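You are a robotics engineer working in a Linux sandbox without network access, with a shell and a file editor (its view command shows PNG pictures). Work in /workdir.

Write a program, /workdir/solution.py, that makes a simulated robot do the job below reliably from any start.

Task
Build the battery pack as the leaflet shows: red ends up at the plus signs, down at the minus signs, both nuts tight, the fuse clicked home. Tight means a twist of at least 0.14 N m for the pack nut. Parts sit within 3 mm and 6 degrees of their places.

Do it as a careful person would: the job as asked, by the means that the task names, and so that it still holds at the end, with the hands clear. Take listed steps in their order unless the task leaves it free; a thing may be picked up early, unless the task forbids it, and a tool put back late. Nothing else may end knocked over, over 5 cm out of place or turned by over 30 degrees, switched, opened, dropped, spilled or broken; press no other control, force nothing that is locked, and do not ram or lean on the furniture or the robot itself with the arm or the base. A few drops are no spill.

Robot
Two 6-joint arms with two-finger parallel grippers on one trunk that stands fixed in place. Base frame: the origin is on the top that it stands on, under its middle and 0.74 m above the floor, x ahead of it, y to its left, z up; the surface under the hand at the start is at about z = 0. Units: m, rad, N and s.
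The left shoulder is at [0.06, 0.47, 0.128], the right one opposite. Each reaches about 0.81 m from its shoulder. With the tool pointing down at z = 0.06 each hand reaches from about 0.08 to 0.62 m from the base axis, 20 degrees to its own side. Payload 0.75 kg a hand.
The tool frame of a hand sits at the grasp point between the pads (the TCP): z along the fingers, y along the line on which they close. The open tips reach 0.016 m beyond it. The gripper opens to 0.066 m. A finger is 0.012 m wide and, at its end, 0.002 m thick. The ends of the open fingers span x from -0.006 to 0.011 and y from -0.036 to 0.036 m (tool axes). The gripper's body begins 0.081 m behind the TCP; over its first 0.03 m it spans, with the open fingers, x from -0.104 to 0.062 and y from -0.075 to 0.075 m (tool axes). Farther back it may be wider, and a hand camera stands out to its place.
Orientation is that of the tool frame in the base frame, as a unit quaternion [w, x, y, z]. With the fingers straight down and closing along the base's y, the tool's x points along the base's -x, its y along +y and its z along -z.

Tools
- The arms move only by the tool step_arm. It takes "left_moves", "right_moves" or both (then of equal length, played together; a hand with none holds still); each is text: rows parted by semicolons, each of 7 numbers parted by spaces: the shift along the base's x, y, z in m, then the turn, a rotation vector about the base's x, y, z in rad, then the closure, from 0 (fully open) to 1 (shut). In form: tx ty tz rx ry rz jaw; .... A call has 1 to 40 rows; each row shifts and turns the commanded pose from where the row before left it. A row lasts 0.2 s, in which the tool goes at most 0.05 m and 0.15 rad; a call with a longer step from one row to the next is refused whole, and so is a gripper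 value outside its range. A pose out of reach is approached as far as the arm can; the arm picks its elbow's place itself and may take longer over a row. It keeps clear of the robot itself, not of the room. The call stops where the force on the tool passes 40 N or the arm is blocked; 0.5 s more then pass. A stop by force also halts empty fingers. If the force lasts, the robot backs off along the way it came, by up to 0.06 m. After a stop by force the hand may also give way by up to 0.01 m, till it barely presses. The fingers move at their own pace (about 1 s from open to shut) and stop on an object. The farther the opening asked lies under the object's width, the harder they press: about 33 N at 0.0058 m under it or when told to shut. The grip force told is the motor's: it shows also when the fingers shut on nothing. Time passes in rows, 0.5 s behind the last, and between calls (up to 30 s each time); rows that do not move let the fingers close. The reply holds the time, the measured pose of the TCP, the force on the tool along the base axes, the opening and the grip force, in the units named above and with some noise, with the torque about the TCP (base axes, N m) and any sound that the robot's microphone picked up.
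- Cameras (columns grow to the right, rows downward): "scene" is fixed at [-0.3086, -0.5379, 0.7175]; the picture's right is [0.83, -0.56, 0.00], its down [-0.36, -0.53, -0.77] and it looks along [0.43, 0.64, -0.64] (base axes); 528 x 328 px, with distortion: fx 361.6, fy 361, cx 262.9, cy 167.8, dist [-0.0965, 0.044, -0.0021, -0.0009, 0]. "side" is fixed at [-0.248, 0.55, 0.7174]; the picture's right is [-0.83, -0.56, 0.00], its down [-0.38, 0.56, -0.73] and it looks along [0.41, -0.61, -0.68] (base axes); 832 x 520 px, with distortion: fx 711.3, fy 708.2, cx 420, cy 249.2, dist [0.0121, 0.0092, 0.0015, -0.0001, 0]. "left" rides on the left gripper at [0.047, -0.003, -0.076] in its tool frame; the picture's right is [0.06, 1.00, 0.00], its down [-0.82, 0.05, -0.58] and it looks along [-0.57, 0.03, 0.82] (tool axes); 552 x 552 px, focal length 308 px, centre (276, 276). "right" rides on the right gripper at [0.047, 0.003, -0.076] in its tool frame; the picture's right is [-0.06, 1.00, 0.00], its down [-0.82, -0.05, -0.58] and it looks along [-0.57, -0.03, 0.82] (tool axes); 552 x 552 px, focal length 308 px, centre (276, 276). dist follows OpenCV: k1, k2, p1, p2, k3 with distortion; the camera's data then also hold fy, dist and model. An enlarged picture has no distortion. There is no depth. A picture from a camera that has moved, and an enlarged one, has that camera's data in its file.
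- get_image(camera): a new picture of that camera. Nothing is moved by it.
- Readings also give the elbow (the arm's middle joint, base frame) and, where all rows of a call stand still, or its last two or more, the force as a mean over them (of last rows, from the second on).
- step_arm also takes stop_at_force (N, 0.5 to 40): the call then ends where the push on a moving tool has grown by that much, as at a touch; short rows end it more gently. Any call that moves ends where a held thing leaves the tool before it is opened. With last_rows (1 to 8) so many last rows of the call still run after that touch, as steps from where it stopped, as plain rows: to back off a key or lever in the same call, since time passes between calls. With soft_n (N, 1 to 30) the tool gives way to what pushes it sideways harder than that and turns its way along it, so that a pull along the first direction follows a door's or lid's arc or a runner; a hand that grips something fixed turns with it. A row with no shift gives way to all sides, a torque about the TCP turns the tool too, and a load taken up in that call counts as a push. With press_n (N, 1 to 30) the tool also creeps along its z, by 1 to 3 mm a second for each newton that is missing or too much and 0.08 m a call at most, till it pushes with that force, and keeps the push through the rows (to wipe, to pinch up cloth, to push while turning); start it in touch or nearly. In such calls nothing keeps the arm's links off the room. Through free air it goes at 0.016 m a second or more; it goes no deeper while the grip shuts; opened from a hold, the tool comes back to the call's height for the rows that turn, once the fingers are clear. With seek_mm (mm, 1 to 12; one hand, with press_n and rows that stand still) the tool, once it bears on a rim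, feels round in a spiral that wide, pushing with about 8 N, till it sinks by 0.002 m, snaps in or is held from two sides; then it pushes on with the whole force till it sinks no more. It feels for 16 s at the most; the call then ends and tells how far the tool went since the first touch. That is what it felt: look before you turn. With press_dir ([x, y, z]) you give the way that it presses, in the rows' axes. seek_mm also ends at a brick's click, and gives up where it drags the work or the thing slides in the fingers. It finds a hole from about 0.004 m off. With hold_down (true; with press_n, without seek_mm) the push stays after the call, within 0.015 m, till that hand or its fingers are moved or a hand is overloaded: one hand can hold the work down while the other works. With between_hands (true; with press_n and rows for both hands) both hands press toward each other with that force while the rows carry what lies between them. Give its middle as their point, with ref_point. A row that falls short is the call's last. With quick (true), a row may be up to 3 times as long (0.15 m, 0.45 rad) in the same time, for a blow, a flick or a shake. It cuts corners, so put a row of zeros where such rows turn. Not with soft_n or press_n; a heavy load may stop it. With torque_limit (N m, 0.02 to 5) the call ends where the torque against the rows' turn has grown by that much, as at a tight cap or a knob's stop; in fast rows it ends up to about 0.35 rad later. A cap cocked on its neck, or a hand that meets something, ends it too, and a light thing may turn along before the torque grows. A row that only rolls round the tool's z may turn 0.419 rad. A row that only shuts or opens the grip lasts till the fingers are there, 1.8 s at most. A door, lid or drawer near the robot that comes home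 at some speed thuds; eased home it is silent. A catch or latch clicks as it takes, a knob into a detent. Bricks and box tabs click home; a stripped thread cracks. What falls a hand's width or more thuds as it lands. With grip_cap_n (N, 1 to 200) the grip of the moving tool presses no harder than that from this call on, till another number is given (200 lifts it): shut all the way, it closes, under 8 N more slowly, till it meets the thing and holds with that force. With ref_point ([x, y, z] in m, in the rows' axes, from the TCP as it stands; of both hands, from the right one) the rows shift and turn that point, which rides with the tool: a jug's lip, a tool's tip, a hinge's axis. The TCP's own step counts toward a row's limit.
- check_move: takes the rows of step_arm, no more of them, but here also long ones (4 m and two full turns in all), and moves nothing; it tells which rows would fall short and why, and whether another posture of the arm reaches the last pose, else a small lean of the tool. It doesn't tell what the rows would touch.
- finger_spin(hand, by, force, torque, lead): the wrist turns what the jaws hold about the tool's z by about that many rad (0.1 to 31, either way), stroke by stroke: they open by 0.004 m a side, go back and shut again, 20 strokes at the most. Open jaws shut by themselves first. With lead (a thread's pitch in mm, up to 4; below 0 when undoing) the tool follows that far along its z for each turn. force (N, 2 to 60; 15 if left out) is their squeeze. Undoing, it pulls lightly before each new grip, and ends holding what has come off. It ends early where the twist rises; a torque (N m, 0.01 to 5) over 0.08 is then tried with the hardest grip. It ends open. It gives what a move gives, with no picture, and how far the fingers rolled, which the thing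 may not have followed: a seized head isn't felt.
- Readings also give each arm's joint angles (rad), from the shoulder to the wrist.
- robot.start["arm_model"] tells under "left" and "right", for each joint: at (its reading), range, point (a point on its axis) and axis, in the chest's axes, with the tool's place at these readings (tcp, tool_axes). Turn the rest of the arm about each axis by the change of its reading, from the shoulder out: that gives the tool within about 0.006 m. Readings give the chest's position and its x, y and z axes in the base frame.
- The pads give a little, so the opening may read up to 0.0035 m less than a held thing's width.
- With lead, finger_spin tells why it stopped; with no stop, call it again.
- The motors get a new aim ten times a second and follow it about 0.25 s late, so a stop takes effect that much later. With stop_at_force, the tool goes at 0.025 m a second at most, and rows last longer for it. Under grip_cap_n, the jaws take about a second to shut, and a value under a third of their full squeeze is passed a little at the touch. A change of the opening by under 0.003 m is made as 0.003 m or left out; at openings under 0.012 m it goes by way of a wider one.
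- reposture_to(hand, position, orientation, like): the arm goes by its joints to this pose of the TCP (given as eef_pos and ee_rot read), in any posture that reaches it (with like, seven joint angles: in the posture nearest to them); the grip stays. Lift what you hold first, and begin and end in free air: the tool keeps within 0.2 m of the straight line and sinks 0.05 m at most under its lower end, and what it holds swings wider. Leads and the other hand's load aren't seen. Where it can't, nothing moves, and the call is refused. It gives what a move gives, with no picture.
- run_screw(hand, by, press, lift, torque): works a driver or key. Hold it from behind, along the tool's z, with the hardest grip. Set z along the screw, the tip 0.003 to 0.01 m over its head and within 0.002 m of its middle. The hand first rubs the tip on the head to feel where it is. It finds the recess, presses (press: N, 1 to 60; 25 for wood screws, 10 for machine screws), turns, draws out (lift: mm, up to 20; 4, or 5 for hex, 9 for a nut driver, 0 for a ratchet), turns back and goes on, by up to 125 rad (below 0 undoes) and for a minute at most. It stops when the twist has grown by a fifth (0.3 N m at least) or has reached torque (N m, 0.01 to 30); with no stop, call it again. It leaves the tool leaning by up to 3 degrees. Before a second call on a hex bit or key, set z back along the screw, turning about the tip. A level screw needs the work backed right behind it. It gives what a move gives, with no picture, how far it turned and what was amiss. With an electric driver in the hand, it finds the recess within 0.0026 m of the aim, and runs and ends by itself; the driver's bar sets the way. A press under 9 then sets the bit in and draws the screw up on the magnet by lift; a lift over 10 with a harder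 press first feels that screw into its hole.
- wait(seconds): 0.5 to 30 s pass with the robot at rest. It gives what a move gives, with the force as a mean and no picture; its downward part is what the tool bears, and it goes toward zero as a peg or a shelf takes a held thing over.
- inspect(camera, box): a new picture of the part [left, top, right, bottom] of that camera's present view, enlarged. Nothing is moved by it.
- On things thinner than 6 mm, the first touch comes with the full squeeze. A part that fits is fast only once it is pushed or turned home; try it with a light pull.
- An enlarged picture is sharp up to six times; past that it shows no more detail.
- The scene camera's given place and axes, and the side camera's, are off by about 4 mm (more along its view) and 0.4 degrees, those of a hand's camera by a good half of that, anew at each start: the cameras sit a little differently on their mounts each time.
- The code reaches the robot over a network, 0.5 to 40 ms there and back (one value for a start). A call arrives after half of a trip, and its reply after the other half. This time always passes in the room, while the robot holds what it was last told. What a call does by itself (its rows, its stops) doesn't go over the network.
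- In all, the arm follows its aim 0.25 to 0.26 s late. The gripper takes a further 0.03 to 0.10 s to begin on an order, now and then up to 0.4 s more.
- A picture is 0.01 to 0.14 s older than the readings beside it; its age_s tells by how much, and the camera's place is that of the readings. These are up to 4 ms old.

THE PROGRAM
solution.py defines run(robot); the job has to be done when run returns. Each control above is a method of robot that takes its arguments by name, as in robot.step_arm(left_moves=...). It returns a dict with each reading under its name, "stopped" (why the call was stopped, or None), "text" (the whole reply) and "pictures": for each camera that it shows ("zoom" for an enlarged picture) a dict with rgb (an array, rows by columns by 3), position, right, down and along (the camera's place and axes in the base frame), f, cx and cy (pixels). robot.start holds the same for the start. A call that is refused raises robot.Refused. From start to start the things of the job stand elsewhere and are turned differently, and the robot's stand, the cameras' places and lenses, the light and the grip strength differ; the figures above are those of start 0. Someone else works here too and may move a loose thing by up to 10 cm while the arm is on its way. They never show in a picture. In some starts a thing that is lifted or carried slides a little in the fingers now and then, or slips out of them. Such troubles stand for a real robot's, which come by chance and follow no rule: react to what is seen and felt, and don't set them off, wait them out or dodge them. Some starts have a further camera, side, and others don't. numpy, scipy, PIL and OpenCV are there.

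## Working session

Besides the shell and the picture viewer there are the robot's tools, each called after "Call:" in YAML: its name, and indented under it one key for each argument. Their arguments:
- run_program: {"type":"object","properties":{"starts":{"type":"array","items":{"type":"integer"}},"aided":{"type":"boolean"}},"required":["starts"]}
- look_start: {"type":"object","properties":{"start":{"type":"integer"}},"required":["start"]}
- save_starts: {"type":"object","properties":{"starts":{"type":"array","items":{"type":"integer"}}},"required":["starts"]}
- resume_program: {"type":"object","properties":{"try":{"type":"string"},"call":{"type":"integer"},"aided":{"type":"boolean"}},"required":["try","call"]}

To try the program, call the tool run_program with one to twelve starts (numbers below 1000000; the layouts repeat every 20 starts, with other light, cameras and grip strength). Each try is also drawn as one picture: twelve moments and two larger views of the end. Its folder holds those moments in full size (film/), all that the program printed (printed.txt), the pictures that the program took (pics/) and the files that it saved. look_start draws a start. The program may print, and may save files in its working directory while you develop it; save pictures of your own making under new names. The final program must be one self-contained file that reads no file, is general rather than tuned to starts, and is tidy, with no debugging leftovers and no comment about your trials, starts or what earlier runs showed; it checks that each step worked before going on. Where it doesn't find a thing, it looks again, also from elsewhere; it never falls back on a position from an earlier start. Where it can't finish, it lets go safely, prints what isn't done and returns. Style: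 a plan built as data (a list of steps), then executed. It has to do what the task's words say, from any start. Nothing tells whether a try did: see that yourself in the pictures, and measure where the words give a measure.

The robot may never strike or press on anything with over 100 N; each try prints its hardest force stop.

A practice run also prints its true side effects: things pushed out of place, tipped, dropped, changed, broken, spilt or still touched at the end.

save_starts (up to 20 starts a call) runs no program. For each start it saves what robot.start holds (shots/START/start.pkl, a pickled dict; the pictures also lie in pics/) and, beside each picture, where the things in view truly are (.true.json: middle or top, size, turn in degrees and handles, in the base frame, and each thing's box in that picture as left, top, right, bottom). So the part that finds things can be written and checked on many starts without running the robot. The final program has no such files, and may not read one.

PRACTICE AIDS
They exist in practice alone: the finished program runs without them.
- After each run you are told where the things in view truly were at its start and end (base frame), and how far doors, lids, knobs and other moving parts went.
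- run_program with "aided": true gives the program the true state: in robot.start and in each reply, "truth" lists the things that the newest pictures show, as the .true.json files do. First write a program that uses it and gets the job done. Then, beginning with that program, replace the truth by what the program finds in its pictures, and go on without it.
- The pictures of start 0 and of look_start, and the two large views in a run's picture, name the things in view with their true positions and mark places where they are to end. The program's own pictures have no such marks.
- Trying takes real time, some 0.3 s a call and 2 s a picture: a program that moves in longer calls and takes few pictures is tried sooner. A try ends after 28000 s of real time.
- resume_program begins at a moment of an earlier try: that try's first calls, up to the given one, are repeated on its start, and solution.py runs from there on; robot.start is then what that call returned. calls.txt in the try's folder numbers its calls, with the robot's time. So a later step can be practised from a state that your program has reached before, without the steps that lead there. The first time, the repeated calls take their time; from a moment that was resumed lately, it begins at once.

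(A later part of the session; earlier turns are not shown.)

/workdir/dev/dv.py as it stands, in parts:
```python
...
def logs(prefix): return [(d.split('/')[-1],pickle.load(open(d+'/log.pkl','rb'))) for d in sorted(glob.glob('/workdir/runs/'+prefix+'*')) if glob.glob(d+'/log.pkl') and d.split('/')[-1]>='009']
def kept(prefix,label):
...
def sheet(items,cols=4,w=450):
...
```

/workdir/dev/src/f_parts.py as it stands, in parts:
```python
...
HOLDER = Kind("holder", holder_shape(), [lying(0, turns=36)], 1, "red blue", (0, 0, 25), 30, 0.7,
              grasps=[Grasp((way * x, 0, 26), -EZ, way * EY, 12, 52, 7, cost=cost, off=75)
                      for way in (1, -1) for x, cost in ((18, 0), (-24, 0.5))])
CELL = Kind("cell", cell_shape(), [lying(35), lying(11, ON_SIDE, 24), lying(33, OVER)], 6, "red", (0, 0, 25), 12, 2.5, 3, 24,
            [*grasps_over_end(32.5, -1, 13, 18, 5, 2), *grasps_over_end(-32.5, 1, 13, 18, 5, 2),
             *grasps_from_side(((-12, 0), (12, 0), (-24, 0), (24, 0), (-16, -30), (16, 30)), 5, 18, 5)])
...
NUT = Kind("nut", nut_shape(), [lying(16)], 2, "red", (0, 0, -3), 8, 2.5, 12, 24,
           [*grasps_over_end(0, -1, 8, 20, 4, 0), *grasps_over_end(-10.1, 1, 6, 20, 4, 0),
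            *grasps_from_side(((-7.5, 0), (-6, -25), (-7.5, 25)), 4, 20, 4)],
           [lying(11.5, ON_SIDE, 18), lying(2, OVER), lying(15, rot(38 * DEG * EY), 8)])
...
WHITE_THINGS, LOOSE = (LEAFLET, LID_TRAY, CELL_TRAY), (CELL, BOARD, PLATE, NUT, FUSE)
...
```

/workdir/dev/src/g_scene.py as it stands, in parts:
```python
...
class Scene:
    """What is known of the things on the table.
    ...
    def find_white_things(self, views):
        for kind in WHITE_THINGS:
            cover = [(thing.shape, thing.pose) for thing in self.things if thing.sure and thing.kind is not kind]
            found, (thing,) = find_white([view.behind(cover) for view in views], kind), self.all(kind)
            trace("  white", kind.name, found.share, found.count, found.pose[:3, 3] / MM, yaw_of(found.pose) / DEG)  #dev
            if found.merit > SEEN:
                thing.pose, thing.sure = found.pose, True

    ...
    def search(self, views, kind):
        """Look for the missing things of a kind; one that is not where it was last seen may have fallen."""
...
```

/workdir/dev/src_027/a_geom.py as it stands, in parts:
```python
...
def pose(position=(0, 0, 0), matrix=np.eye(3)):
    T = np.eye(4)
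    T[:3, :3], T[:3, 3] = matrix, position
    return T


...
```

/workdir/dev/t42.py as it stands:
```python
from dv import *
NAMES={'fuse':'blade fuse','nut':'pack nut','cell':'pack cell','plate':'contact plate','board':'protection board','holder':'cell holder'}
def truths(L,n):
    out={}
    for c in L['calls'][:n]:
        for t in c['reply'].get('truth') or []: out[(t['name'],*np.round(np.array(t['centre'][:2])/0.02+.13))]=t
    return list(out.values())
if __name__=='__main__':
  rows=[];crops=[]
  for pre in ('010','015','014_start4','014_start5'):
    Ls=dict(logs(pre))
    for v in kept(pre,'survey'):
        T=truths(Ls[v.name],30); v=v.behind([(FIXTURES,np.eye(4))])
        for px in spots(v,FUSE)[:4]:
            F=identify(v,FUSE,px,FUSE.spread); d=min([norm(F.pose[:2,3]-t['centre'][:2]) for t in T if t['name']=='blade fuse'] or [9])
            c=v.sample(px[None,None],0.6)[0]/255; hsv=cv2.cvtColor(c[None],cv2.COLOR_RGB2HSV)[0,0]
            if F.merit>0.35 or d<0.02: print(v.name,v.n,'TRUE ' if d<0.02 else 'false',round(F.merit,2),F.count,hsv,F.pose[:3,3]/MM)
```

```bash
cd /workdir/dev; cat src/j_job.py; cat hook.py; cat x_drop.py; cat ed.py; cat dv.py
```

```text
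# ---------------------------------------------------------------- the job

CELL_SEATS = [Seat(CELL, (x, y, 42), np.eye(3) if is_plus(x, y) else OVER, 20, (0, 3, 6), 0.6, leeway=8) for x, y in SOCKETS]
PLATE_SEAT = Seat(PLATE, (0, 0, 78.3), depth=20.5, posts=POSTS)
BOARD_SEAT = Seat(BOARD, (0, 0, 82), depth=15, posts=POSTS)
NUT_SEATS = [Seat(NUT, (x, y, 95), depth=12, drops=(5.5,), posts=[(x, y)]) for x, y in POSTS]
FUSE_SEAT = Seat(FUSE, (0, -9, 104), depth=6.5, drops=(5.5,))

SPINNING = grasps_over_end(0, -1, 9, 20, 4, 0)
TWISTING = grasps_over_end(0, -1, 10, 20, 4, 2.5)
STEADYING = [Grasp((0, 0, -4), spin @ about_y(lean * DEG) @ -EZ, way * spin @ EY, 4.5, 20, 6)
             for spin in around(12) for lean in (40, 55) for way in (1, -1)]
LIGHT_HOLD = 0.0173
# One hand alone spins a nut only part of the way (rad), since a nut that meets the board drags the pack along.
LEAD, FREE_SPIN, WHOLE_SPIN, LONG_STROKE = 0.8 * MM / (2 * np.pi), 26, 46, 4.7
TWIST_IDLE, TWIST_NEEDED, TWIST_AIMED, WRIST_FRICTION = 0.055, 0.14, 0.2, 0.035
# Twisting ends after so many strokes over such a twist; in the end the fingers slip on the nut.
TWISTS_ENOUGH = ((1, TWIST_AIMED), (3, 0.175), (7, TWIST_NEEDED), (16, TWIST_IDLE))


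class Job(Handler):
    """The steps of the leaflet."""

    def __init__(self, robot):
        super().__init__(robot)
        self.spun = dict.fromkeys(NUT_SEATS, 0.0)

    def prepare(self):
        self.survey(CELL, PLATE, BOARD, FUSE)

    def awkwardness(self, T):
        """How far the holder's posts would be from where both arms work well: too far off, or too near the trunk."""
        posts = apply(T, [(x * MM, y * MM, 0) for x, y in POSTS])
        spans = [norm((post - arm.chain.shoulder)[:2]) for post in posts for arm in self.arms]
        return max(0.0, max(spans) - 0.53, 0.14 - posts[:, 0].min())

    def place_holder(self, tolerance=0.0):
        """Set the holder where both hands reach all of it."""
        holder = self.holder
        if self.awkwardness(holder.pose) <= tolerance:
            return
        spots = [flat(x, y, 0, yaw_of(holder.pose) + turn * DEG) for x in np.arange(0.13, 0.32, 0.01)
                 for y in np.arange(-0.05, 0.05, 0.01) for turn in range(-90, 91, 15)]
        spots.sort(key=lambda T: 10 * self.awkwardness(T) + norm(gap_between(holder.pose, T) * (1, 1, 1, 0, 0, 0.06)))
        picks = self.picks([holder])
        for T in spots:
            if self.scene.distance(apply(raised(T, 0.005), HOLDER.skin) , [holder]).min() < 0.004:
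                continue
            for _, _, arm, grasp in picks:
                if all(arm.chain.solve(backed(T @ grasp.pose, back)) is not None for back in (0, grasp.stand_off + 0.015)) \
                        and self.room(arm, T @ grasp.pose, grasp.opening, [holder]) > 0:
                    trace("holder to", T[:2, 3] / MM, yaw_of(T) / DEG, "from", holder.pose[:2, 3] / MM, yaw_of(holder.pose) / DEG)  #dev
                    self.pick(holder, arm, grasp)
                    return self.set_down(arm, T)
        raise Trouble("there is no room for the holder")

    def reaches(self, arm, T, grasps, roll=0.0):
        """The grasps of a thing at T that an arm reaches, with its wrist best at this roll: (cost, grasp), the best first."""
        ways = []
        for grasp in grasps:
            qs = [arm.chain.solve(backed(T @ grasp.pose, back)) for back in (0, STAND_OFF)]
            if all(q is not None for q in qs):
                ways.append((arm.chain.strain(qs[1]) + 0.2 * (abs(qs[1][3]) + abs(arm.chain.sign * qs[1][5] + roll)) + self.whim(), grasp))
        return sorted(ways, key=lambda way: way[0])

    def nut_in(self, seat):
        """The nut in a seat, as far down its post as it has been spun."""
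        nut = Thing(NUT)
        nut.pose = raised(self.holder.pose @ seat.pose, max(0.0, 0.005 - LEAD * self.spun[seat]))
        return nut

    def centre_on(self, arm, nut, grasp):
        """Look at a nut between the open fingers, and bring them evenly round it again."""
        self.sight(arm, nut, reach=0.005)
        goal = pose(apply(nut.pose, grasp.pose[:3, 3]), swing(arm.tool[:3, 2], -EZ) @ arm.tool[:3, :3])
        self.settle(arm, goal, (0, 0, TIP), within((0.8, 0.8, 1.2), (1.5, 1.5, 5)), 3)

    def spin(self, arm, nut, grasp, stroke, step):
        """One stroke on a nut with a light hold, which ends where the twist grows; tells how far it went."""
        start, tool = arm.rolled, arm.tool
        stopped = self.roll(arm, LIGHT_HOLD, stroke, step, torque_limit=0.07)
        turned = arm.rolled - start if stopped else stroke
        if stopped:
            self.set_jaw(arm, 0.04)
            self.straight(arm, raised(arm.tool, STAND_OFF))
            self.travel(arm, raised(tool, STAND_OFF), grasp.opening, make_way=False)
            self.move_in(arm, nut, grasp)
        else:
            self.roll(arm, grasp.opening, -stroke)
            self.centre_on(arm, nut, grasp)
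        trace("  stroke", turned, stopped and stopped[:70], (nut.pose[2, 3] - 0.095) / MM, truly(self, "nut", "holder"))  #dev
        return turned

    def run_down(self, seat):
        """Spin a nut most of the way down its post."""
        nut = self.nut_in(seat)
        ways = [(cost, arm, grasp) for arm in self.arms for cost, grasp in self.reaches(arm, nut.pose, SPINNING, -LONG_STROKE / 2)]
        if not ways:
            raise Trouble("the nut is out of reach")
        _, arm, grasp = min(ways, key=lambda way: way[0] + 10 * norm((way[1].tool - nut.pose)[:3, 3]))
        self.rest(self.other(arm))
        self.travel(arm, backed(nut.pose @ grasp.pose, STAND_OFF), grasp.opening)
        self.move_in(arm, nut, grasp)
        top, before = nut.pose[2, 3], self.spun[seat]
        for _ in range(10):
            if self.spun[seat] < FREE_SPIN:
                self.spun[seat] += self.spin(arm, nut, grasp, LONG_STROKE / 2 - arm.rolled, 0.4)
        self.straight(arm, raised(arm.tool, STAND_OFF))
        if top - nut.pose[2, 3] < LEAD * (self.spun[seat] - before) - 0.0027:
            self.spun[seat] = before
            raise Trouble("the nut does not run down")
        self.look_at_pack(arm)

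    def twosome(self, nut, held):
        """Which hand turns a nut, how and by what stroke, and how the other one steadies the pack by the nut that is held."""
        holds = {arm: [(cost, hold) for cost, hold in self.reaches(arm, held, STEADYING)
                       if all(self.room(arm, backed(held @ hold.pose, back), hold.opening) > 0 for back in (0, STAND_OFF))]
                 for arm in self.arms}
        for stroke, least in ((2.0, 0.025), (2.0, 0.012), (1.2, 0.012), (0.7, 0.012), (0.7, TRAVEL_ROOM)):
            swept = [flat(0, 0, -back, turn) for back in (0, STAND_OFF) for turn in np.linspace(0, stroke, 5)]
            ways = [(cost + extra, arm, grasp, hold) for arm in self.arms
                    for cost, grasp in self.reaches(arm, nut, TWISTING, -stroke / 2)
                    if stroke - arm.chain.sign * arm.chain.solve(nut @ grasp.pose)[5] < HIGHEST[5] - 0.15
                    for extra, hold in holds[self.other(arm)]]
            for _, arm, grasp, hold in sorted(ways, key=lambda way: way[0]):
                helper, turning = Hand.at(hold.opening).shape, Hand.at(grasp.opening).skin[::3]
                if all(helper.distance(apply(inv(held @ hold.pose) @ nut @ grasp.pose @ T, turning)).min() > least for T in swept):
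                    trace("  twosome", stroke, least, arm.side, arm.chain.solve(nut @ grasp.pose) / DEG, self.other(arm).chain.solve(held @ hold.pose) / DEG)  #dev
                    return arm, grasp, stroke, hold
        raise Trouble("the hands do not both reach the pack")

    def twist(self, arm, grasp):
        """One short, hard stroke on a nut; tells the highest twist (N m) that it took, as a mean of three readings."""
        self.set_jaw(arm, 0)
        if not self.holds(arm, grasp):
            raise Trouble("the fingers missed the nut")
        start, felt = arm.tool, []
        for _ in range(7):
            self.roll(arm, 0, 0.09, 0.05)
            felt.append(-arm.tool[:3, 2] @ self.reply[arm.side + "_torque"] - WRIST_FRICTION)
            strayed = norm((arm.tool - start)[:2, 3])
            trace("   twist", arm.rolled / DEG, "lag", -arm.chain.sign * (arm.aimed - arm.read)[5] / DEG, "T", felt[-1], "strayed", strayed / MM, arm.width, self.reply[arm.side + "_grasp_force"])  #dev
            if len(felt) > 2 and (np.mean(felt[-3:]) > TWIST_AIMED or strayed > 0.003):
                break
        self.roll(arm, grasp.opening, gap_between(arm.tool, start)[3:] @ start[:3, 2])
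        return np.convolve(felt, np.ones(3) / 3, "valid").max()

    def tighten(self, seat, other_seat):
        """Turn a nut till it is tight, while the other hand keeps the pack from turning along."""
        nut, held = self.nut_in(seat), self.nut_in(other_seat)
        arm, grasp, stroke, hold = self.twosome(nut.pose, held.pose)
        helper = self.other(arm)
        self.travel(helper, backed(held.pose @ hold.pose, STAND_OFF), hold.opening)
        self.move_in(helper, held, hold)
        self.set_jaw(helper, LIGHT_HOLD)
        self.travel(arm, backed(nut.pose @ grasp.pose, STAND_OFF), grasp.opening, make_way=False)
        self.move_in(arm, nut, grasp)
        twists, idle = [], self.spun[seat] < WHOLE_SPIN
        for _ in range(40):
            if idle:
                turned = self.spin(arm, nut, grasp, stroke, 0.25)
                self.spun[seat] += turned
                idle = turned == stroke and self.spun[seat] < WHOLE_SPIN
                continue
            twists.append(self.twist(arm, grasp))
            trace("  twists", np.array(twists), truly(self, "nut", "holder"))  #dev
            self.spun[seat] = WHOLE_SPIN if twists[-1] > 2 * TWIST_IDLE else self.spun[seat]
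            if any(sum(twist > least for twist in twists) >= count for count, least in TWISTS_ENOUGH):
                break
            self.centre_on(arm, nut, grasp)
            idle = max(twists) < TWIST_IDLE
        self.straight(arm, raised(arm.tool, STAND_OFF))
        self.set_jaw(helper, hold.opening)
        self.straight(helper, backed(helper.tool, STAND_OFF))
        self.rest(helper)
        self.look_at_pack(arm)
        if max(twists, default=0) < TWIST_NEEDED:
            raise Trouble("the nut does not get tight")

    def push_in(self, seat):
        """Bring the fuse and press it into its socket till it clicks."""
        if self.mishaps and self.is_in(seat):
            return
        arm = self.fetch(seat)
        for probe in PROBES - PROBES[0]:
            goal, _ = self.line_up(arm, seat)
            self.enter(arm, goal, seat, probe)
            trace(truly(self, "fuse", "holder"))  #dev
            if self.press(arm, range(15, 51, 4)) or arm.tool[2, 3] < goal[2, 3] + 0.002:
                self.view(arm); trace(truly(self, "fuse", "holder"))  #dev
                return self.leave(arm, seat)
            self.straight(arm, self.clear_over(arm, arm.tool))
        raise Trouble("the fuse does not click home")

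    def finish(self):
        for arm in self.arms:
            self.rest(arm)

    def withdraw(self):
        """Let go of whatever is not being carried, and take both hands out of the way."""
        for arm in self.arms:
            if arm.load is self.other(arm).load:
                arm.load = None
            if not arm.load:
                self.set_jaw(arm, min(OPENING, arm.width + 0.012))
        for arm in self.arms:
            ways = [backed(arm.tool, STAND_OFF), raised(arm.tool, STAND_OFF), shifted(arm.tool, STAND_OFF * (EX + EZ))]
            for goal in ways if arm.tool[2, 3] < 0.22 else ():
                with contextlib.suppress(Blocked):
                    self.straight(arm, goal)
                    break
        self.finish()

    def recover(self):
        """Get ready to try a step again: see where everything is now, and give up a grip that has failed twice."""
        self.withdraw()
        if self.scene.floor > 0:
            return
        self.survey()
        for arm in self.arms:
            if arm.load and (self.mishaps % 2 == 0 or arm.load.kind is not self.wanted):
                self.put_aside(arm)
        if self.mishaps % 2 and not any(arm.load for arm in self.arms):
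            self.place_holder(0.012)

    def carry_out(self, words, step, *details):
        """Try a step till it works; tells whether it did."""
        self.wanted = details[0].kind if details else None
        for self.mishaps in range(TRIES):
            try:
                if self.mishaps:
                    self.recover()
                step(self, *details)
                return True
            except Trouble as trouble:
                print(f"Trouble while trying to {words}: {trouble}.")
                trace("TROUBLE", trouble)  #dev
                pickle.dump(_LOG, open("log.pkl", "wb"))  #dev
        return False

    def give_up(self):
        """Put down what is held and take the hands away, as far as that goes."""
        for step in (self.withdraw, *(lambda arm=arm: arm.load and self.put_aside(arm) for arm in self.arms), self.finish):
            try:
                step()
            except Trouble as trouble:
                print(f"Trouble while giving up: {trouble}.")


TRIES = 7
PLAN = [("calibrate the arms", Job.calibrate), ("find the parts", Job.prepare), ("set the holder", Job.place_holder),
        *[("put in a cell", Job.slide_in, seat) for seat in CELL_SEATS],
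        ("put on the contact plate", Job.slide_in, PLATE_SEAT), ("put on the board", Job.slide_in, BOARD_SEAT),
        *[step for seat in NUT_SEATS for step in (("put on a nut", Job.slide_in, seat), ("run a nut down", Job.run_down, seat))],
        ("tighten the second nut", Job.tighten, *NUT_SEATS[::-1]), ("tighten the first nut", Job.tighten, *NUT_SEATS),
        ("push in the fuse", Job.push_in, FUSE_SEAT), ("take the hands away", Job.finish)]


def run(robot):
    job, first = resumed(robot)  #dev
    for number, step in list(enumerate(PLAN))[first:LAST]:
        checkpoint(job, number, step[0])  #dev
        if not job.carry_out(*step):
            job.give_up()
            print("Not done: " + "; ".join(words for words, *_ in PLAN[number:]) + ".")
            return
    checkpoint(job, number + 1, "end")  #dev
    print("The pack is built.")


# ---- dev harness
import pickle, time
np.set_printoptions(precision=2, suppress=True, linewidth=200)
_LOG = dict(calls=[], views=[], t=0, n=0)
def trace(*a):
    with open('trace.txt', 'a') as f: print(f"[{_LOG['n']:3d} {_LOG['t']:5.0f}]", *[round(float(x), 3) if isinstance(x, (float, np.floating)) else x for x in a], file=f)
def keep(label, view, items, **more):
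    ok = cv2.imencode('.png', view.rgb.astype(np.uint8)[:, :, ::-1])[1].tobytes()
    _LOG['views'].append(dict(label=label, n=_LOG['n'], rgb=ok, f=view.f, cx=view.centre[0] + .5, cy=view.centre[1] + .5, camera=view.camera,
        items=[(T, [a for a in find_edges(view, s, T, 2)]) for s, T in items], cover=[T for _, T in view.cover], width=getattr(view, 'width', .066), **more))
class _Proxy:
    def __init__(s, r): s._r = r; s.start = r.start; s.Refused = r.Refused; s.truth = r.start.get('truth')
    def __getattr__(s, name):
        def f(**k):
            t0 = time.time(); r = getattr(s._r, name)(**k); _LOG.setdefault('real', []).append(time.time() - t0); _LOG['n'] += 1; _LOG['t'] = r.get('time', _LOG['t'])
            if r.get('truth'): s.truth = r['truth']
            _LOG['calls'].append(dict(name=name, args=k, reply={a: b for a, b in r.items() if a != 'pictures'}))
            extra = [l for l in r['text'].split('\n') if not l.startswith(('time', 'left_', 'right_', 'left joints', 'right joints', 'chest'))]
            if name not in ('get_image', 'inspect') and (extra or r['stopped']): trace('   >>', name, r['stopped'], extra)
            return r
        return f
_run = run
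def run(robot):
    t0 = time.time()
    try: _run(_Proxy(robot))
    finally:
        pickle.dump(_LOG, open('log.pkl', 'wb')); trace('real', time.time() - t0, 'cpu', time.process_time())
def truth(robot, name):
    return [t for t in robot.truth if t['name'] == name]

import io, base64
class _P(pickle.Pickler):
    def persistent_id(s, o):
        if isinstance(o, _Proxy): return 'robot'
        if isinstance(o, Kind) and o in _KINDS: return ('kind', _KINDS.index(o))
        if isinstance(o, Seat) and o in NUT_SEATS: return ('seat', NUT_SEATS.index(o))
        if isinstance(o, Grasp):
            for i, k in enumerate(_KINDS):
                if o in k.grasps: return ('grasp', i, k.grasps.index(o))
        if isinstance(o, type) and o.__name__ in globals() and globals()[o.__name__] is o and o.__module__ == Kind.__module__: return ('class', o.__name__)
    def reducer_override(s, o):
        if type(o).__module__ == Kind.__module__ and not isinstance(o, type) and hasattr(o, '__dict__') and not callable(o): return (object.__new__, (type(o),), o.__dict__)
        return NotImplemented
_KINDS = [*WHITE_THINGS, HOLDER, *LOOSE]
def checkpoint(job, number, words):
    trace('==== step', number, words)
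    reply, job.reply = job.reply, None; f = io.BytesIO(); _P(f).dump((job, number)); job.reply = reply
    _LOG.setdefault('states', {})[number] = (_LOG['n'], f.getvalue())
    pickle.dump(_LOG, open('log.pkl', 'wb'))
def load_state(data, robot):
    class U(pickle.Unpickler):
        def persistent_load(s, p): return robot if p == 'robot' else NUT_SEATS[p[1]] if p[0] == 'seat' else globals()[p[1]] if p[0] == 'class' else _KINDS[p[1]] if p[0] == 'kind' else _KINDS[p[1]].grasps[p[2]]
    return U(io.BytesIO(data)).load()
def resumed(robot):
    if RESUME is None: return Job(robot), 0
    _LOG['n'] = RESUME[0]; job, number = load_state(base64.b64decode(RESUME[1]), robot); job.reply = robot.start
    return job, number

def say(job, arm, *w):
    r = job.reply; trace('  ', *w, 'F', r[arm.side + '_force'], 'w', arm.width, 'tip', apply(inv(job.holder.pose) @ arm.tool, (0, 0, TIP)) / MM, 'lean', arm.tool[:2, 2] / DEG, 'lag', (arm.aimed - arm.read) / DEG)
def truly(job, *names): return [(t['name'][-6:], [round(1000 * c) for c in t['centre']], t['yaw'], t['tilt']) for t in job.robot.truth or () if any(n in t['name'] for n in names)]
def log_lag(arm, before, ways):
    _LOG.setdefault('lags', []).append(dict(n=_LOG['n'], side=arm.side, before=before, ways=ways, read=arm.read.copy(), joints=arm.joints, aimed=arm.aimed.copy(), aim=arm.aim.copy(), bias=arm.bias.copy(), lead=arm.lead(arm.joints, ways)))
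def run(robot):
    job = Job(robot); rng = np.random.default_rng(int(robot.start['left_eef_pos'][0] * 1e6))
    job.carry_out(*PLAN[0]); job.carry_out(*PLAN[1]); checkpoint(job, 2, 'drops')
    dropped = []
    for kind in (FUSE, NUT, NUT, BOARD, CELL, PLATE):
        try:
            things = [t for t in job.scene.found(kind) if t not in dropped]
            _, thing, arm, grasp = job.picks(things)[0]
            job.pick(thing, arm, grasp)
            if rng.random() < 0.6:
                T = raised(arm.tool, rng.uniform(0, 0.07)); T[:2, 3] += rng.uniform(0, 0.6) * (job.holder.pose - T)[:2, 3]
                with contextlib.suppress(Blocked): job.travel(arm, T)
            trace('drop', str(thing), thing.pose[:3, 3] / MM)
            job.let_go(arm, min(OPENING, grasp.width + 0.015)); dropped.append(thing); thing.sure = False; thing.pose = None
            job.straight(arm, raised(arm.tool, 0.05))
        except (Trouble, IndexError) as e:
            trace('TROUBLE', e)
            for arm in job.arms: arm.load = None
    checkpoint(job, 3, 'looks'); seen = {}
    for arm, view in job.tour(OVERVIEWS, job.arms):
        keep('over', view, [])
        for t in robot.truth: seen[t['name'], tuple(np.round(t['centre'], 2))] = t
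    for t in seen.values():
        if any(k in t['name'] for k in ('nut', 'fuse')) or (t['tilt'] > 12 and any(k in t['name'] for k in ('board', 'plate', 'pack cell'))):
            trace('lies', t['name'], t['centre'], t['yaw'], t['tilt'])
            c = np.array(t['centre']); arm = job.left if c[1] > 0 else job.right; done = 0
            for yaw in rng.permutation(np.arange(0, 360, 45)):
                try: job.travel(arm, pose(c + (0, 0, 0.075), fingers_down(yaw * DEG)), OPENING)
                except Trouble: continue
                keep('near ' + t['name'], job.view(arm, c + np.vstack([np.eye(3), -np.eye(3)]) * t['size'][0] * 0.55), [], thing=t)
                done += 1
                if done == 2: break
    checkpoint(job, 4, 'end')
import glob
def sub(old,new,count=1):
    hits=[f for f in sorted(glob.glob('/workdir/dev/src/*.py'))+['/workdir/dev/hook.py'] if old in open(f).read()]
    assert len(hits)==1,(hits,old[:60]); s=open(hits[0]).read(); assert count==0 or s.count(old)==count,(s.count(old),old[:60]); open(hits[0],'w').write(s.replace(old,new))
def redo(start,end,new):
    """replace from the text start up to (not including) the text end"""
    hits=[f for f in sorted(glob.glob('/workdir/dev/src/*.py')) if start in open(f).read()]
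    assert len(hits)==1,(hits,start); s=open(hits[0]).read(); assert s.count(start)==1,start; i=s.index(start); j=s.index(end,i+len(start)) if end else len(s); open(hits[0],'w').write(s[:i]+new+s[j:])
import glob,pickle,re,sys
def trace(*a): print(*a)
def keep(*a,**k): pass
for _f in sorted(glob.glob('/workdir/dev/src/*.py')): exec(open(_f).read())
np.set_printoptions(precision=2, suppress=True, linewidth=200)
def logs(prefix): return [(d.split('/')[-1],pickle.load(open(d+'/log.pkl','rb'))) for d in sorted(glob.glob('/workdir/runs/'+prefix+'*')) if glob.glob(d+'/log.pkl') and d.split('/')[-1]>='009']
def kept(prefix,label):
    out=[]
    for name,L in logs(prefix):
        for v in L['views']:
            if re.search(label,v['label']):
                rgb=cv2.imdecode(np.frombuffer(v['rgb'],np.uint8),1)[:,:,::-1]
                V=View(dict(rgb=rgb,f=v['f'],cx=v['cx'],cy=v['cy']),v['camera'])
                r=[c['reply'] for c in L['calls'][:v['n']] if 'left_gripper_width' in c['reply']]
                if len(v['cover'])>=2 and r:
                    ws=[r[-1][s+'_gripper_width'] for s in('left','right')]
                    V.cover=[(Hand.at(w).cover if norm((T-V.camera)[:3,3])<0.1 else Hand.at(w).shape,T) for w,T in zip(ws,v['cover'][:2])]
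                V.name,V.n,V.label,V.T,V.rec,V.truth=name,v['n'],v['label'],v['items'][0][0] if v['items'] else None,v,L['calls'][v['n']-1]['reply'].get('truth')
                out.append(V)
    return out
def refine_dims(make,p0,items,spread=(9,9,9,5,5,5),prior=1.0,rounds=4):
    """items: [view,T]; joint fit of the dims p and all poses"""
    p=np.array(p0,float); items=[[v,T] for v,T in items]
    for it in range(rounds):
        S=make(*p); H=np.diag(np.ones(len(p))/np.square(prior)); g=-H@(p-p0); tot=[]
        for item in items:
            v=item[0]; F=fit(v,S,item[1],spread,reaches=(4,3,2,2)); T=item[1]=F.pose; tot.append(F.share)
            P,px,n,gap=find_edges(v,S,T,3); ok=np.isfinite(gap); P,px,n,gap=P[ok],px[ok],n[ok],gap[ok]
            moved=P+1e-6*np.concatenate([np.eye(3)[:,None]+0*P,np.cross(np.eye(3)[:,None],P)])
            A=1e6*np.sum((v.project(apply(T,moved))-px)*n,axis=2).T; B=[]
            for k in range(len(p)):
                q=p.copy(); q[k]+=0.01; S2=make(*q); P2=np.vstack([pc.edges(apply(inv(T),v.camera[:3,3])) for pc in S2.pieces])[:,:3]
                P2=P2[np.argmin(np.linalg.norm(P[:,None]-P2,axis=2),axis=1)]; d=np.sum((v.project(apply(T,P2))-px)*n,axis=1)/0.01
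                B.append(np.where(np.linalg.norm(P2-P,axis=1)<5e-5,d,0))
            B=np.array(B).T; w=1/(1+(gap/1.2)**2)**2/4
            AA=A.T@(w[:,None]*A)+np.diag(1/(np.array(spread)*np.repeat([MM,DEG],3))**2); AB=A.T@(w[:,None]*B); K=np.linalg.solve(AA,AB)
            H+=B.T@(w[:,None]*B)-AB.T@K; g+=B.T@(w*gap)-K.T@(A.T@(w*gap))
        p+=np.linalg.solve(H,g); print(p,'sd',np.sqrt(np.diag(np.linalg.inv(H))),'share',np.mean(tot).round(3))
    return p,items
def sheet(items,cols=4,w=450):
    out=[]
    for v,pairs in items:
        im=v.rgb.astype(np.uint8)[:,:,::-1].copy(); k=w/max(im.shape[:2]); im=cv2.resize(im,None,fx=k,fy=k,interpolation=cv2.INTER_AREA if k<1 else cv2.INTER_CUBIC)
        for S,T in pairs:
            P,px,n,f=find_edges(v,S,T,2)
            for p,ff in zip(px,f): cv2.circle(im,tuple(((p+.5)*k*16-8).astype(int)),14,(0,255,255) if abs(ff)<1 else (255,0,255),-1,cv2.LINE_AA,4)
        o=np.zeros((w,w,3),np.uint8); o[:im.shape[0],:im.shape[1]]=im[:w,:w]
        for c,t in(((0,0,0),3),((0,255,255),1)): cv2.putText(o,f"{getattr(v,'name','')} {getattr(v,'n','')}",(3,14),0,.5,c,t)
        out.append(o)
    while len(out)%cols: out.append(np.zeros((w,w,3),np.uint8))
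    cv2.imwrite('/workdir/dev/t.png',np.vstack([np.hstack(out[i:i+cols]) for i in range(0,len(out),cols)]))
import io
def state(run,step,robot=None):
    name,L=logs(run)[0]; K=[*WHITE_THINGS,HOLDER,*LOOSE]
    class U(pickle.Unpickler):
        def persistent_load(s,p): return robot if p=='robot' else NUT_SEATS[p[1]] if p[0]=='seat' else globals()[p[1]] if p[0]=='class' else K[p[1]] if p[0]=='kind' else K[p[1]].grasps[p[2]]
    return U(io.BytesIO(L['states'][step][1])).load()[0]
```

```bash
cd /workdir/dev; cat t43.py; cat t63.py; ls ../runs | tail -20
```

```text
from dv import *
import dv,time,multiprocessing as mp
from t42 import NAMES,truths
def one(name):
    L=dict(logs(name))[name]; V=[v for v in kept(name,'survey') if v.name==name][:4]; T=truths(L,30); log=[]
    dv.trace=lambda *a: log.append(a); t0=time.process_time()
    S=Scene(); S.find_white_things(V)
    for k in (HOLDER,*LOOSE): S.search(V,k)
    out=[]
    for k in (HOLDER,*LOOSE):
        ts=[t for t in T if t['name']==NAMES[k.name]]; s=k.name+':'
        for th in S.all(k):
            if not th.sure: s+=' MISS'; continue
            d=min([norm(apply(th.pose,th.shape.middle)[:2]-t['centre'][:2]) for t in ts] or [9]); 
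            if k is not CELL or d>0.01 or th.merit<0.7: s+=f' {th.merit:.2f}'+(f'(OFF {d*1e3:.0f})' if d>0.01 else '')
        false=[a[3] for a in log if a[0]=='  try' and a[1]==k.name and min([norm(a[5][:2]*MM-t['centre'][:2]) for t in ts] or [9])>0.012]
        if false and max(false)>0.4: s+=f' [false {max(false):.2f}]'
        out.append(s)
    return f"{name} {time.process_time()-t0:.0f}s "+' '.join(out)+' white '+''.join('y' if S.found(k) else 'N' for k in WHITE_THINGS)
if __name__=='__main__':
    names=[d.split('/')[-1] for p in sys.argv[1:] for d in sorted(glob.glob('/workdir/runs/'+p+'*'))]
    for r in mp.Pool(2).imap(one,names): print(r)
from dv import *
for K in (NUT,FUSE,CELL):
    tops=[g for g in K.grasps if g.pose[2,2]<-0.97]; seen=set()
    for held in K.grasps:
        key=(round(held.pose[2,2],2),round(apply(held.pose,(0,0,TIP))[2],3),round(held.pose[2,0],1))
        if key in seen: continue
        seen.add(key)
        print(K.name,key,'room',round(1e3*max(Hand.at(held.width).shape.distance(apply(inv(held.pose)@g.pose,Hand.at(g.opening).skin)).min() for g in tops),1))
027_start19
027_start2
027_start3
027_start4
027_start8
028_start13
028_start17
028_start4
029_start0
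029_start1
029_start10
029_start12
029_start15
029_start16
029_start2
029_start5
029_start6
029_start7
029_start8
029_start9
```

```bash
cd /workdir/dev; time python t43.py 027 029 2>&1 | cut -c1-200
```

```text
multiprocessing.pool.RemoteTraceback: 
"""
Traceback (most recent call last):
  File "/workdir/dev/t43.py", line 16, in one
    false=[a[3] for a in log if a[0]=='  try' and a[1]==k.name and min([norm(a[5][:2]*MM-t['centre'][:2]) for t in ts] or [9])>0.012]
                                                                             ~~~~^^^^
TypeError: 'float' object is not subscriptable
"""

The above exception was the direct cause of the following exception:

Traceback (most recent call last):
  File "/workdir/dev/t43.py", line 22, in <module>
    for r in mp.Pool(2).imap(one,names): print(r)
             ~~~~~~~~~~~~~~~^^^^^^^^^^^
TypeError: 'float' object is not subscriptable
real	0m30.779s
user	0m56.799s
sys	0m1.544s
```

```bash
cd /workdir/dev; sed -i "s/false=\[a\[3\] for a in log/false=[a[5] for a in log/; s/norm(a\[5\]\[:2\]\*MM/norm(a[7][:2]*MM/" t43.py; time python t43.py 027 029 2>&1 | cut -c1-200
```

```text
027_start11 21s holder: 0.96 cell: 0.70 board: 0.94 plate: 0.95 nut: 0.90 MISS fuse: 0.89 white yyy
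027_start12 22s holder: 0.93 cell: 0.70 0.70 board: 0.97 plate: 0.92 nut: 0.90 0.90 fuse: 0.70 white yyy
027_start13 24s holder: 0.83 cell: 0.67 0.61 0.59 board: 0.93 plate: 0.90 nut: 0.90 0.90 fuse: 0.89 white yyy
027_start14 30s holder: 0.87 cell: 0.67 0.64 0.62 0.61 [false 0.47] board: 0.97 plate: 0.97 nut: 0.88 0.85 fuse: 0.83 white yyy
027_start16 27s holder: 0.88 cell: board: 0.88 plate: 0.81 nut: 0.87 0.90 fuse: 0.83 white yyy
027_start17 25s holder: 0.95 cell: 0.70 0.68 [false 0.51] board: 0.92 plate: 0.83 nut: 0.90(OFF 280) 0.89 [false 0.90] fuse: 0.82 white yyy
027_start18 20s holder: 0.94 cell: board: 0.84 plate: 0.95 nut: 0.83 MISS fuse: 0.88 white yyy
027_start19 26s holder: 0.97 cell: board: 0.80 plate: 0.80 nut: 0.90 0.90 fuse: 0.79 white yyy
027_start2 26s holder: 0.90 cell: 0.67 0.65 0.64 0.64 0.59 board: 0.96 plate: 0.84 nut: 0.84 0.85 fuse: 0.89 white yyy
027_start3 20s holder: 0.93 cell: 0.70 0.70 0.69 0.67 0.67 0.62 board: 0.92 plate: 0.85 nut: 0.90 MISS fuse: 0.89 white yyy
027_start4 26s holder: 0.92 cell: 0.69 0.65 board: 0.89 plate: 0.90 nut: 0.84 0.79 fuse: 0.76 white yyy
027_start8 38s holder: 0.95 cell: 0.65 board: 0.86 plate: 0.55 nut: 0.81 0.81 fuse: 0.77 white yyy
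029_start0 29s holder: 0.92 [false 0.43] cell: 0.64 0.58 board: 0.95 plate: 0.93 nut: 0.85 0.90 fuse: 0.89 white yyy
029_start1 20s holder: 0.91 cell: 0.74(OFF 239) 0.68 0.66 0.63 [false 0.74] board: 0.92 plate: 0.90 nut: 0.81 0.84 [false 0.57] fuse: 0.74 white yyy
029_start10 23s holder: 0.92 cell: 0.65 board: 0.90 plate: 0.91 nut: 0.90 0.85 fuse: 0.86 white yyy
029_start12 24s holder: 0.93 cell: [false 0.53] board: 0.96 plate: 0.92 nut: 0.90 0.90 fuse: 0.67 white yyy
029_start15 28s holder: 0.87 cell: 0.67 0.66 0.63 0.62 board: 0.94 plate: 0.97 nut: 0.89 0.81 fuse: 0.82 white yyy
029_start16 22s holder: 0.89 cell: board: 0.87 plate: 0.81 nut: 0.86 0.89 fuse: 0.82 white yyy
029_start2 21s holder: 0.91 cell: 0.68 0.67 0.65 0.64 0.61 board: 0.96 plate: 0.84 nut: 0.80 0.81 fuse: 0.88 white yyy
029_start5 22s holder: 0.90 cell: 0.77(OFF 11) 0.69 [false 0.47] board: 0.82 plate: 0.92 nut: 0.89 0.90 fuse: 0.89 white yyy
029_start6 23s holder: 0.95 cell: board: 0.93 plate: 0.92 nut: 0.90 0.90 fuse: 0.80 white yyy
029_start7 23s holder: 0.92 cell: 0.76(OFF 11) [false 0.45] board: 0.87 plate: 0.93 nut: 0.90 0.85 fuse: 0.89 white yyy
029_start8 40s holder: 0.93 cell: 0.68 0.67 board: 0.89 plate: 0.56 nut: 0.81 0.83 fuse: 0.76 white yyy
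029_start9 27s holder: 0.91 cell: board: 0.88(OFF 10) plate: 0.96 nut: 0.89 0.90 fuse: 0.89 white yyy
real	5m18.225s
user	10m11.535s
sys	0m8.749s
```

```bash
cd /workdir/dev; cat t42.py | head -20; cat > t64.py <<'E'
from dv import *
import dv
from t42 import NAMES,truths
dv.trace=lambda *a: None
items=[]
for name in sys.argv[1:]:
    L=dict(logs(name))[name]; V=[v for v in kept(name,'survey') if v.name==name][:4]; T=truths(L,30)
    S=Scene(); S.find_white_things(V)
    for k in (HOLDER,*LOOSE): S.search(V,k)
    print(name,[(t['name'],np.round(t['centre'],3)) for t in T if 'nut' in t['name'] or 'cell' in t['name']])
    print([(str(t),t.pose[:3,3].round(3),t.pose[2,2].round(2)) for t in S.things if t.sure and t.kind in(NUT,CELL)])
    items+=[(v,[(t.shape,t.pose) for t in S.things if t.sure and t.kind in LOOSE]) for v in V]
sheet(items,4,480)
E
python t64.py 027_start17 029_start1 027_start11
```

```text
from dv import *
NAMES={'fuse':'blade fuse','nut':'pack nut','cell':'pack cell','plate':'contact plate','board':'protection board','holder':'cell holder'}
def truths(L,n):
    out={}
    for c in L['calls'][:n]:
        for t in c['reply'].get('truth') or []: out[(t['name'],*np.round(np.array(t['centre'][:2])/0.02+.13))]=t
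    return list(out.values())
if __name__=='__main__':
  rows=[];crops=[]
  for pre in ('010','015','014_start4','014_start5'):
    Ls=dict(logs(pre))
    for v in kept(pre,'survey'):
        T=truths(Ls[v.name],30); v=v.behind([(FIXTURES,np.eye(4))])
        for px in spots(v,FUSE)[:4]:
            F=identify(v,FUSE,px,FUSE.spread); d=min([norm(F.pose[:2,3]-t['centre'][:2]) for t in T if t['name']=='blade fuse'] or [9])
            c=v.sample(px[None,None],0.6)[0]/255; hsv=cv2.cvtColor(c[None],cv2.COLOR_RGB2HSV)[0,0]
            if F.merit>0.35 or d<0.02: print(v.name,v.n,'TRUE ' if d<0.02 else 'false',round(F.merit,2),F.count,hsv,F.pose[:3,3]/MM)
027_start17 [('cell holder', array([0.21, 0.01, 0.05])), ('pack cell', array([0.2 , 0.23, 0.04])), ('pack cell', array([0.15, 0.29, 0.03])), ('pack cell', array([0.18, 0.14, 0.04])), ('pack cell', array([0.15, 0.19, 0.03])), ('pack cell', array([0.28, 0.2 , 0.04])), ('pack cell', array([0.33, 0.11, 0.03])), ('pack nut', array([ 0.17, -0.14,  0.01])), ('pack nut', array([ 0.12, -0.19,  0.01])), ('cell tray', array([0.24, 0.2 , 0.01]))]
[('cell', array([0.33, 0.11, 0.03]), np.float64(1.0)), ('cell', array([0.21, 0.22, 0.04]), np.float64(1.0)), ('cell', array([0.18, 0.14, 0.04]), np.float64(1.0)), ('cell', array([0.15, 0.29, 0.03]), np.float64(1.0)), ('cell', array([0.15, 0.18, 0.04]), np.float64(1.0)), ('cell', array([0.28, 0.2 , 0.04]), np.float64(1.0)), ('nut', array([ 0.44, -0.09,  0.02]), np.float64(0.86)), ('nut', array([ 0.17, -0.14,  0.01]), np.float64(1.0))]
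029_start1 [('cell holder', array([0.23, 0.07, 0.05])), ('pack cell', array([0.2 , 0.3 , 0.04])), ('pack cell', array([0.24, 0.21, 0.04])), ('pack cell', array([0.28, 0.16, 0.03])), ('pack cell', array([0.17, 0.27, 0.04])), ('pack cell', array([0.28, 0.26, 0.04])), ('pack cell', array([0.31, 0.2 , 0.04])), ('pack nut', array([ 0.19, -0.07,  0.01])), ('pack nut', array([ 0.17, -0.14,  0.01])), ('cell tray', array([0.24, 0.25, 0.01]))]
[('cell', array([0.24, 0.21, 0.03]), np.float64(1.0)), ('cell', array([ 0.4 , -0.05,  0.01]), np.float64(-0.01)), ('cell', array([0.28, 0.16, 0.04]), np.float64(1.0)), ('cell', array([0.17, 0.27, 0.04]), np.float64(1.0)), ('cell', array([0.27, 0.26, 0.04]), np.float64(1.0)), ('cell', array([0.3 , 0.21, 0.04]), np.float64(1.0)), ('nut', array([ 0.18, -0.07,  0.01]), np.float64(1.0)), ('nut', array([ 0.16, -0.13,  0.01]), np.float64(0.96))]
027_start11 [('cell holder', array([ 0.29, -0.02,  0.05])), ('pack cell', array([0.38, 0.18, 0.03])), ('pack cell', array([0.31, 0.2 , 0.04])), ('pack cell', array([0.26, 0.1 , 0.04])), ('pack cell', array([0.22, 0.13, 0.04])), ('pack cell', array([0.25, 0.18, 0.04])), ('pack cell', array([0.34, 0.23, 0.04])), ('pack nut', array([ 0.22, -0.17,  0.01])), ('pack nut', array([ 0.2 , -0.23,  0.01])), ('cell tray', array([0.29, 0.15, 0.01]))]
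[('cell', array([0.23, 0.13, 0.03]), np.float64(1.0)), ('cell', array([0.35, 0.23, 0.03]), np.float64(1.0)), ('cell', array([0.25, 0.18, 0.04]), np.float64(1.0)), ('cell', array([0.26, 0.11, 0.04]), np.float64(0.99)), ('cell', array([0.39, 0.18, 0.03]), np.float64(1.0)), ('cell', array([0.31, 0.2 , 0.03]), np.float64(1.0)), ('nut', array([ 0.2 , -0.23,  0.02]), np.float64(1.0))]
```

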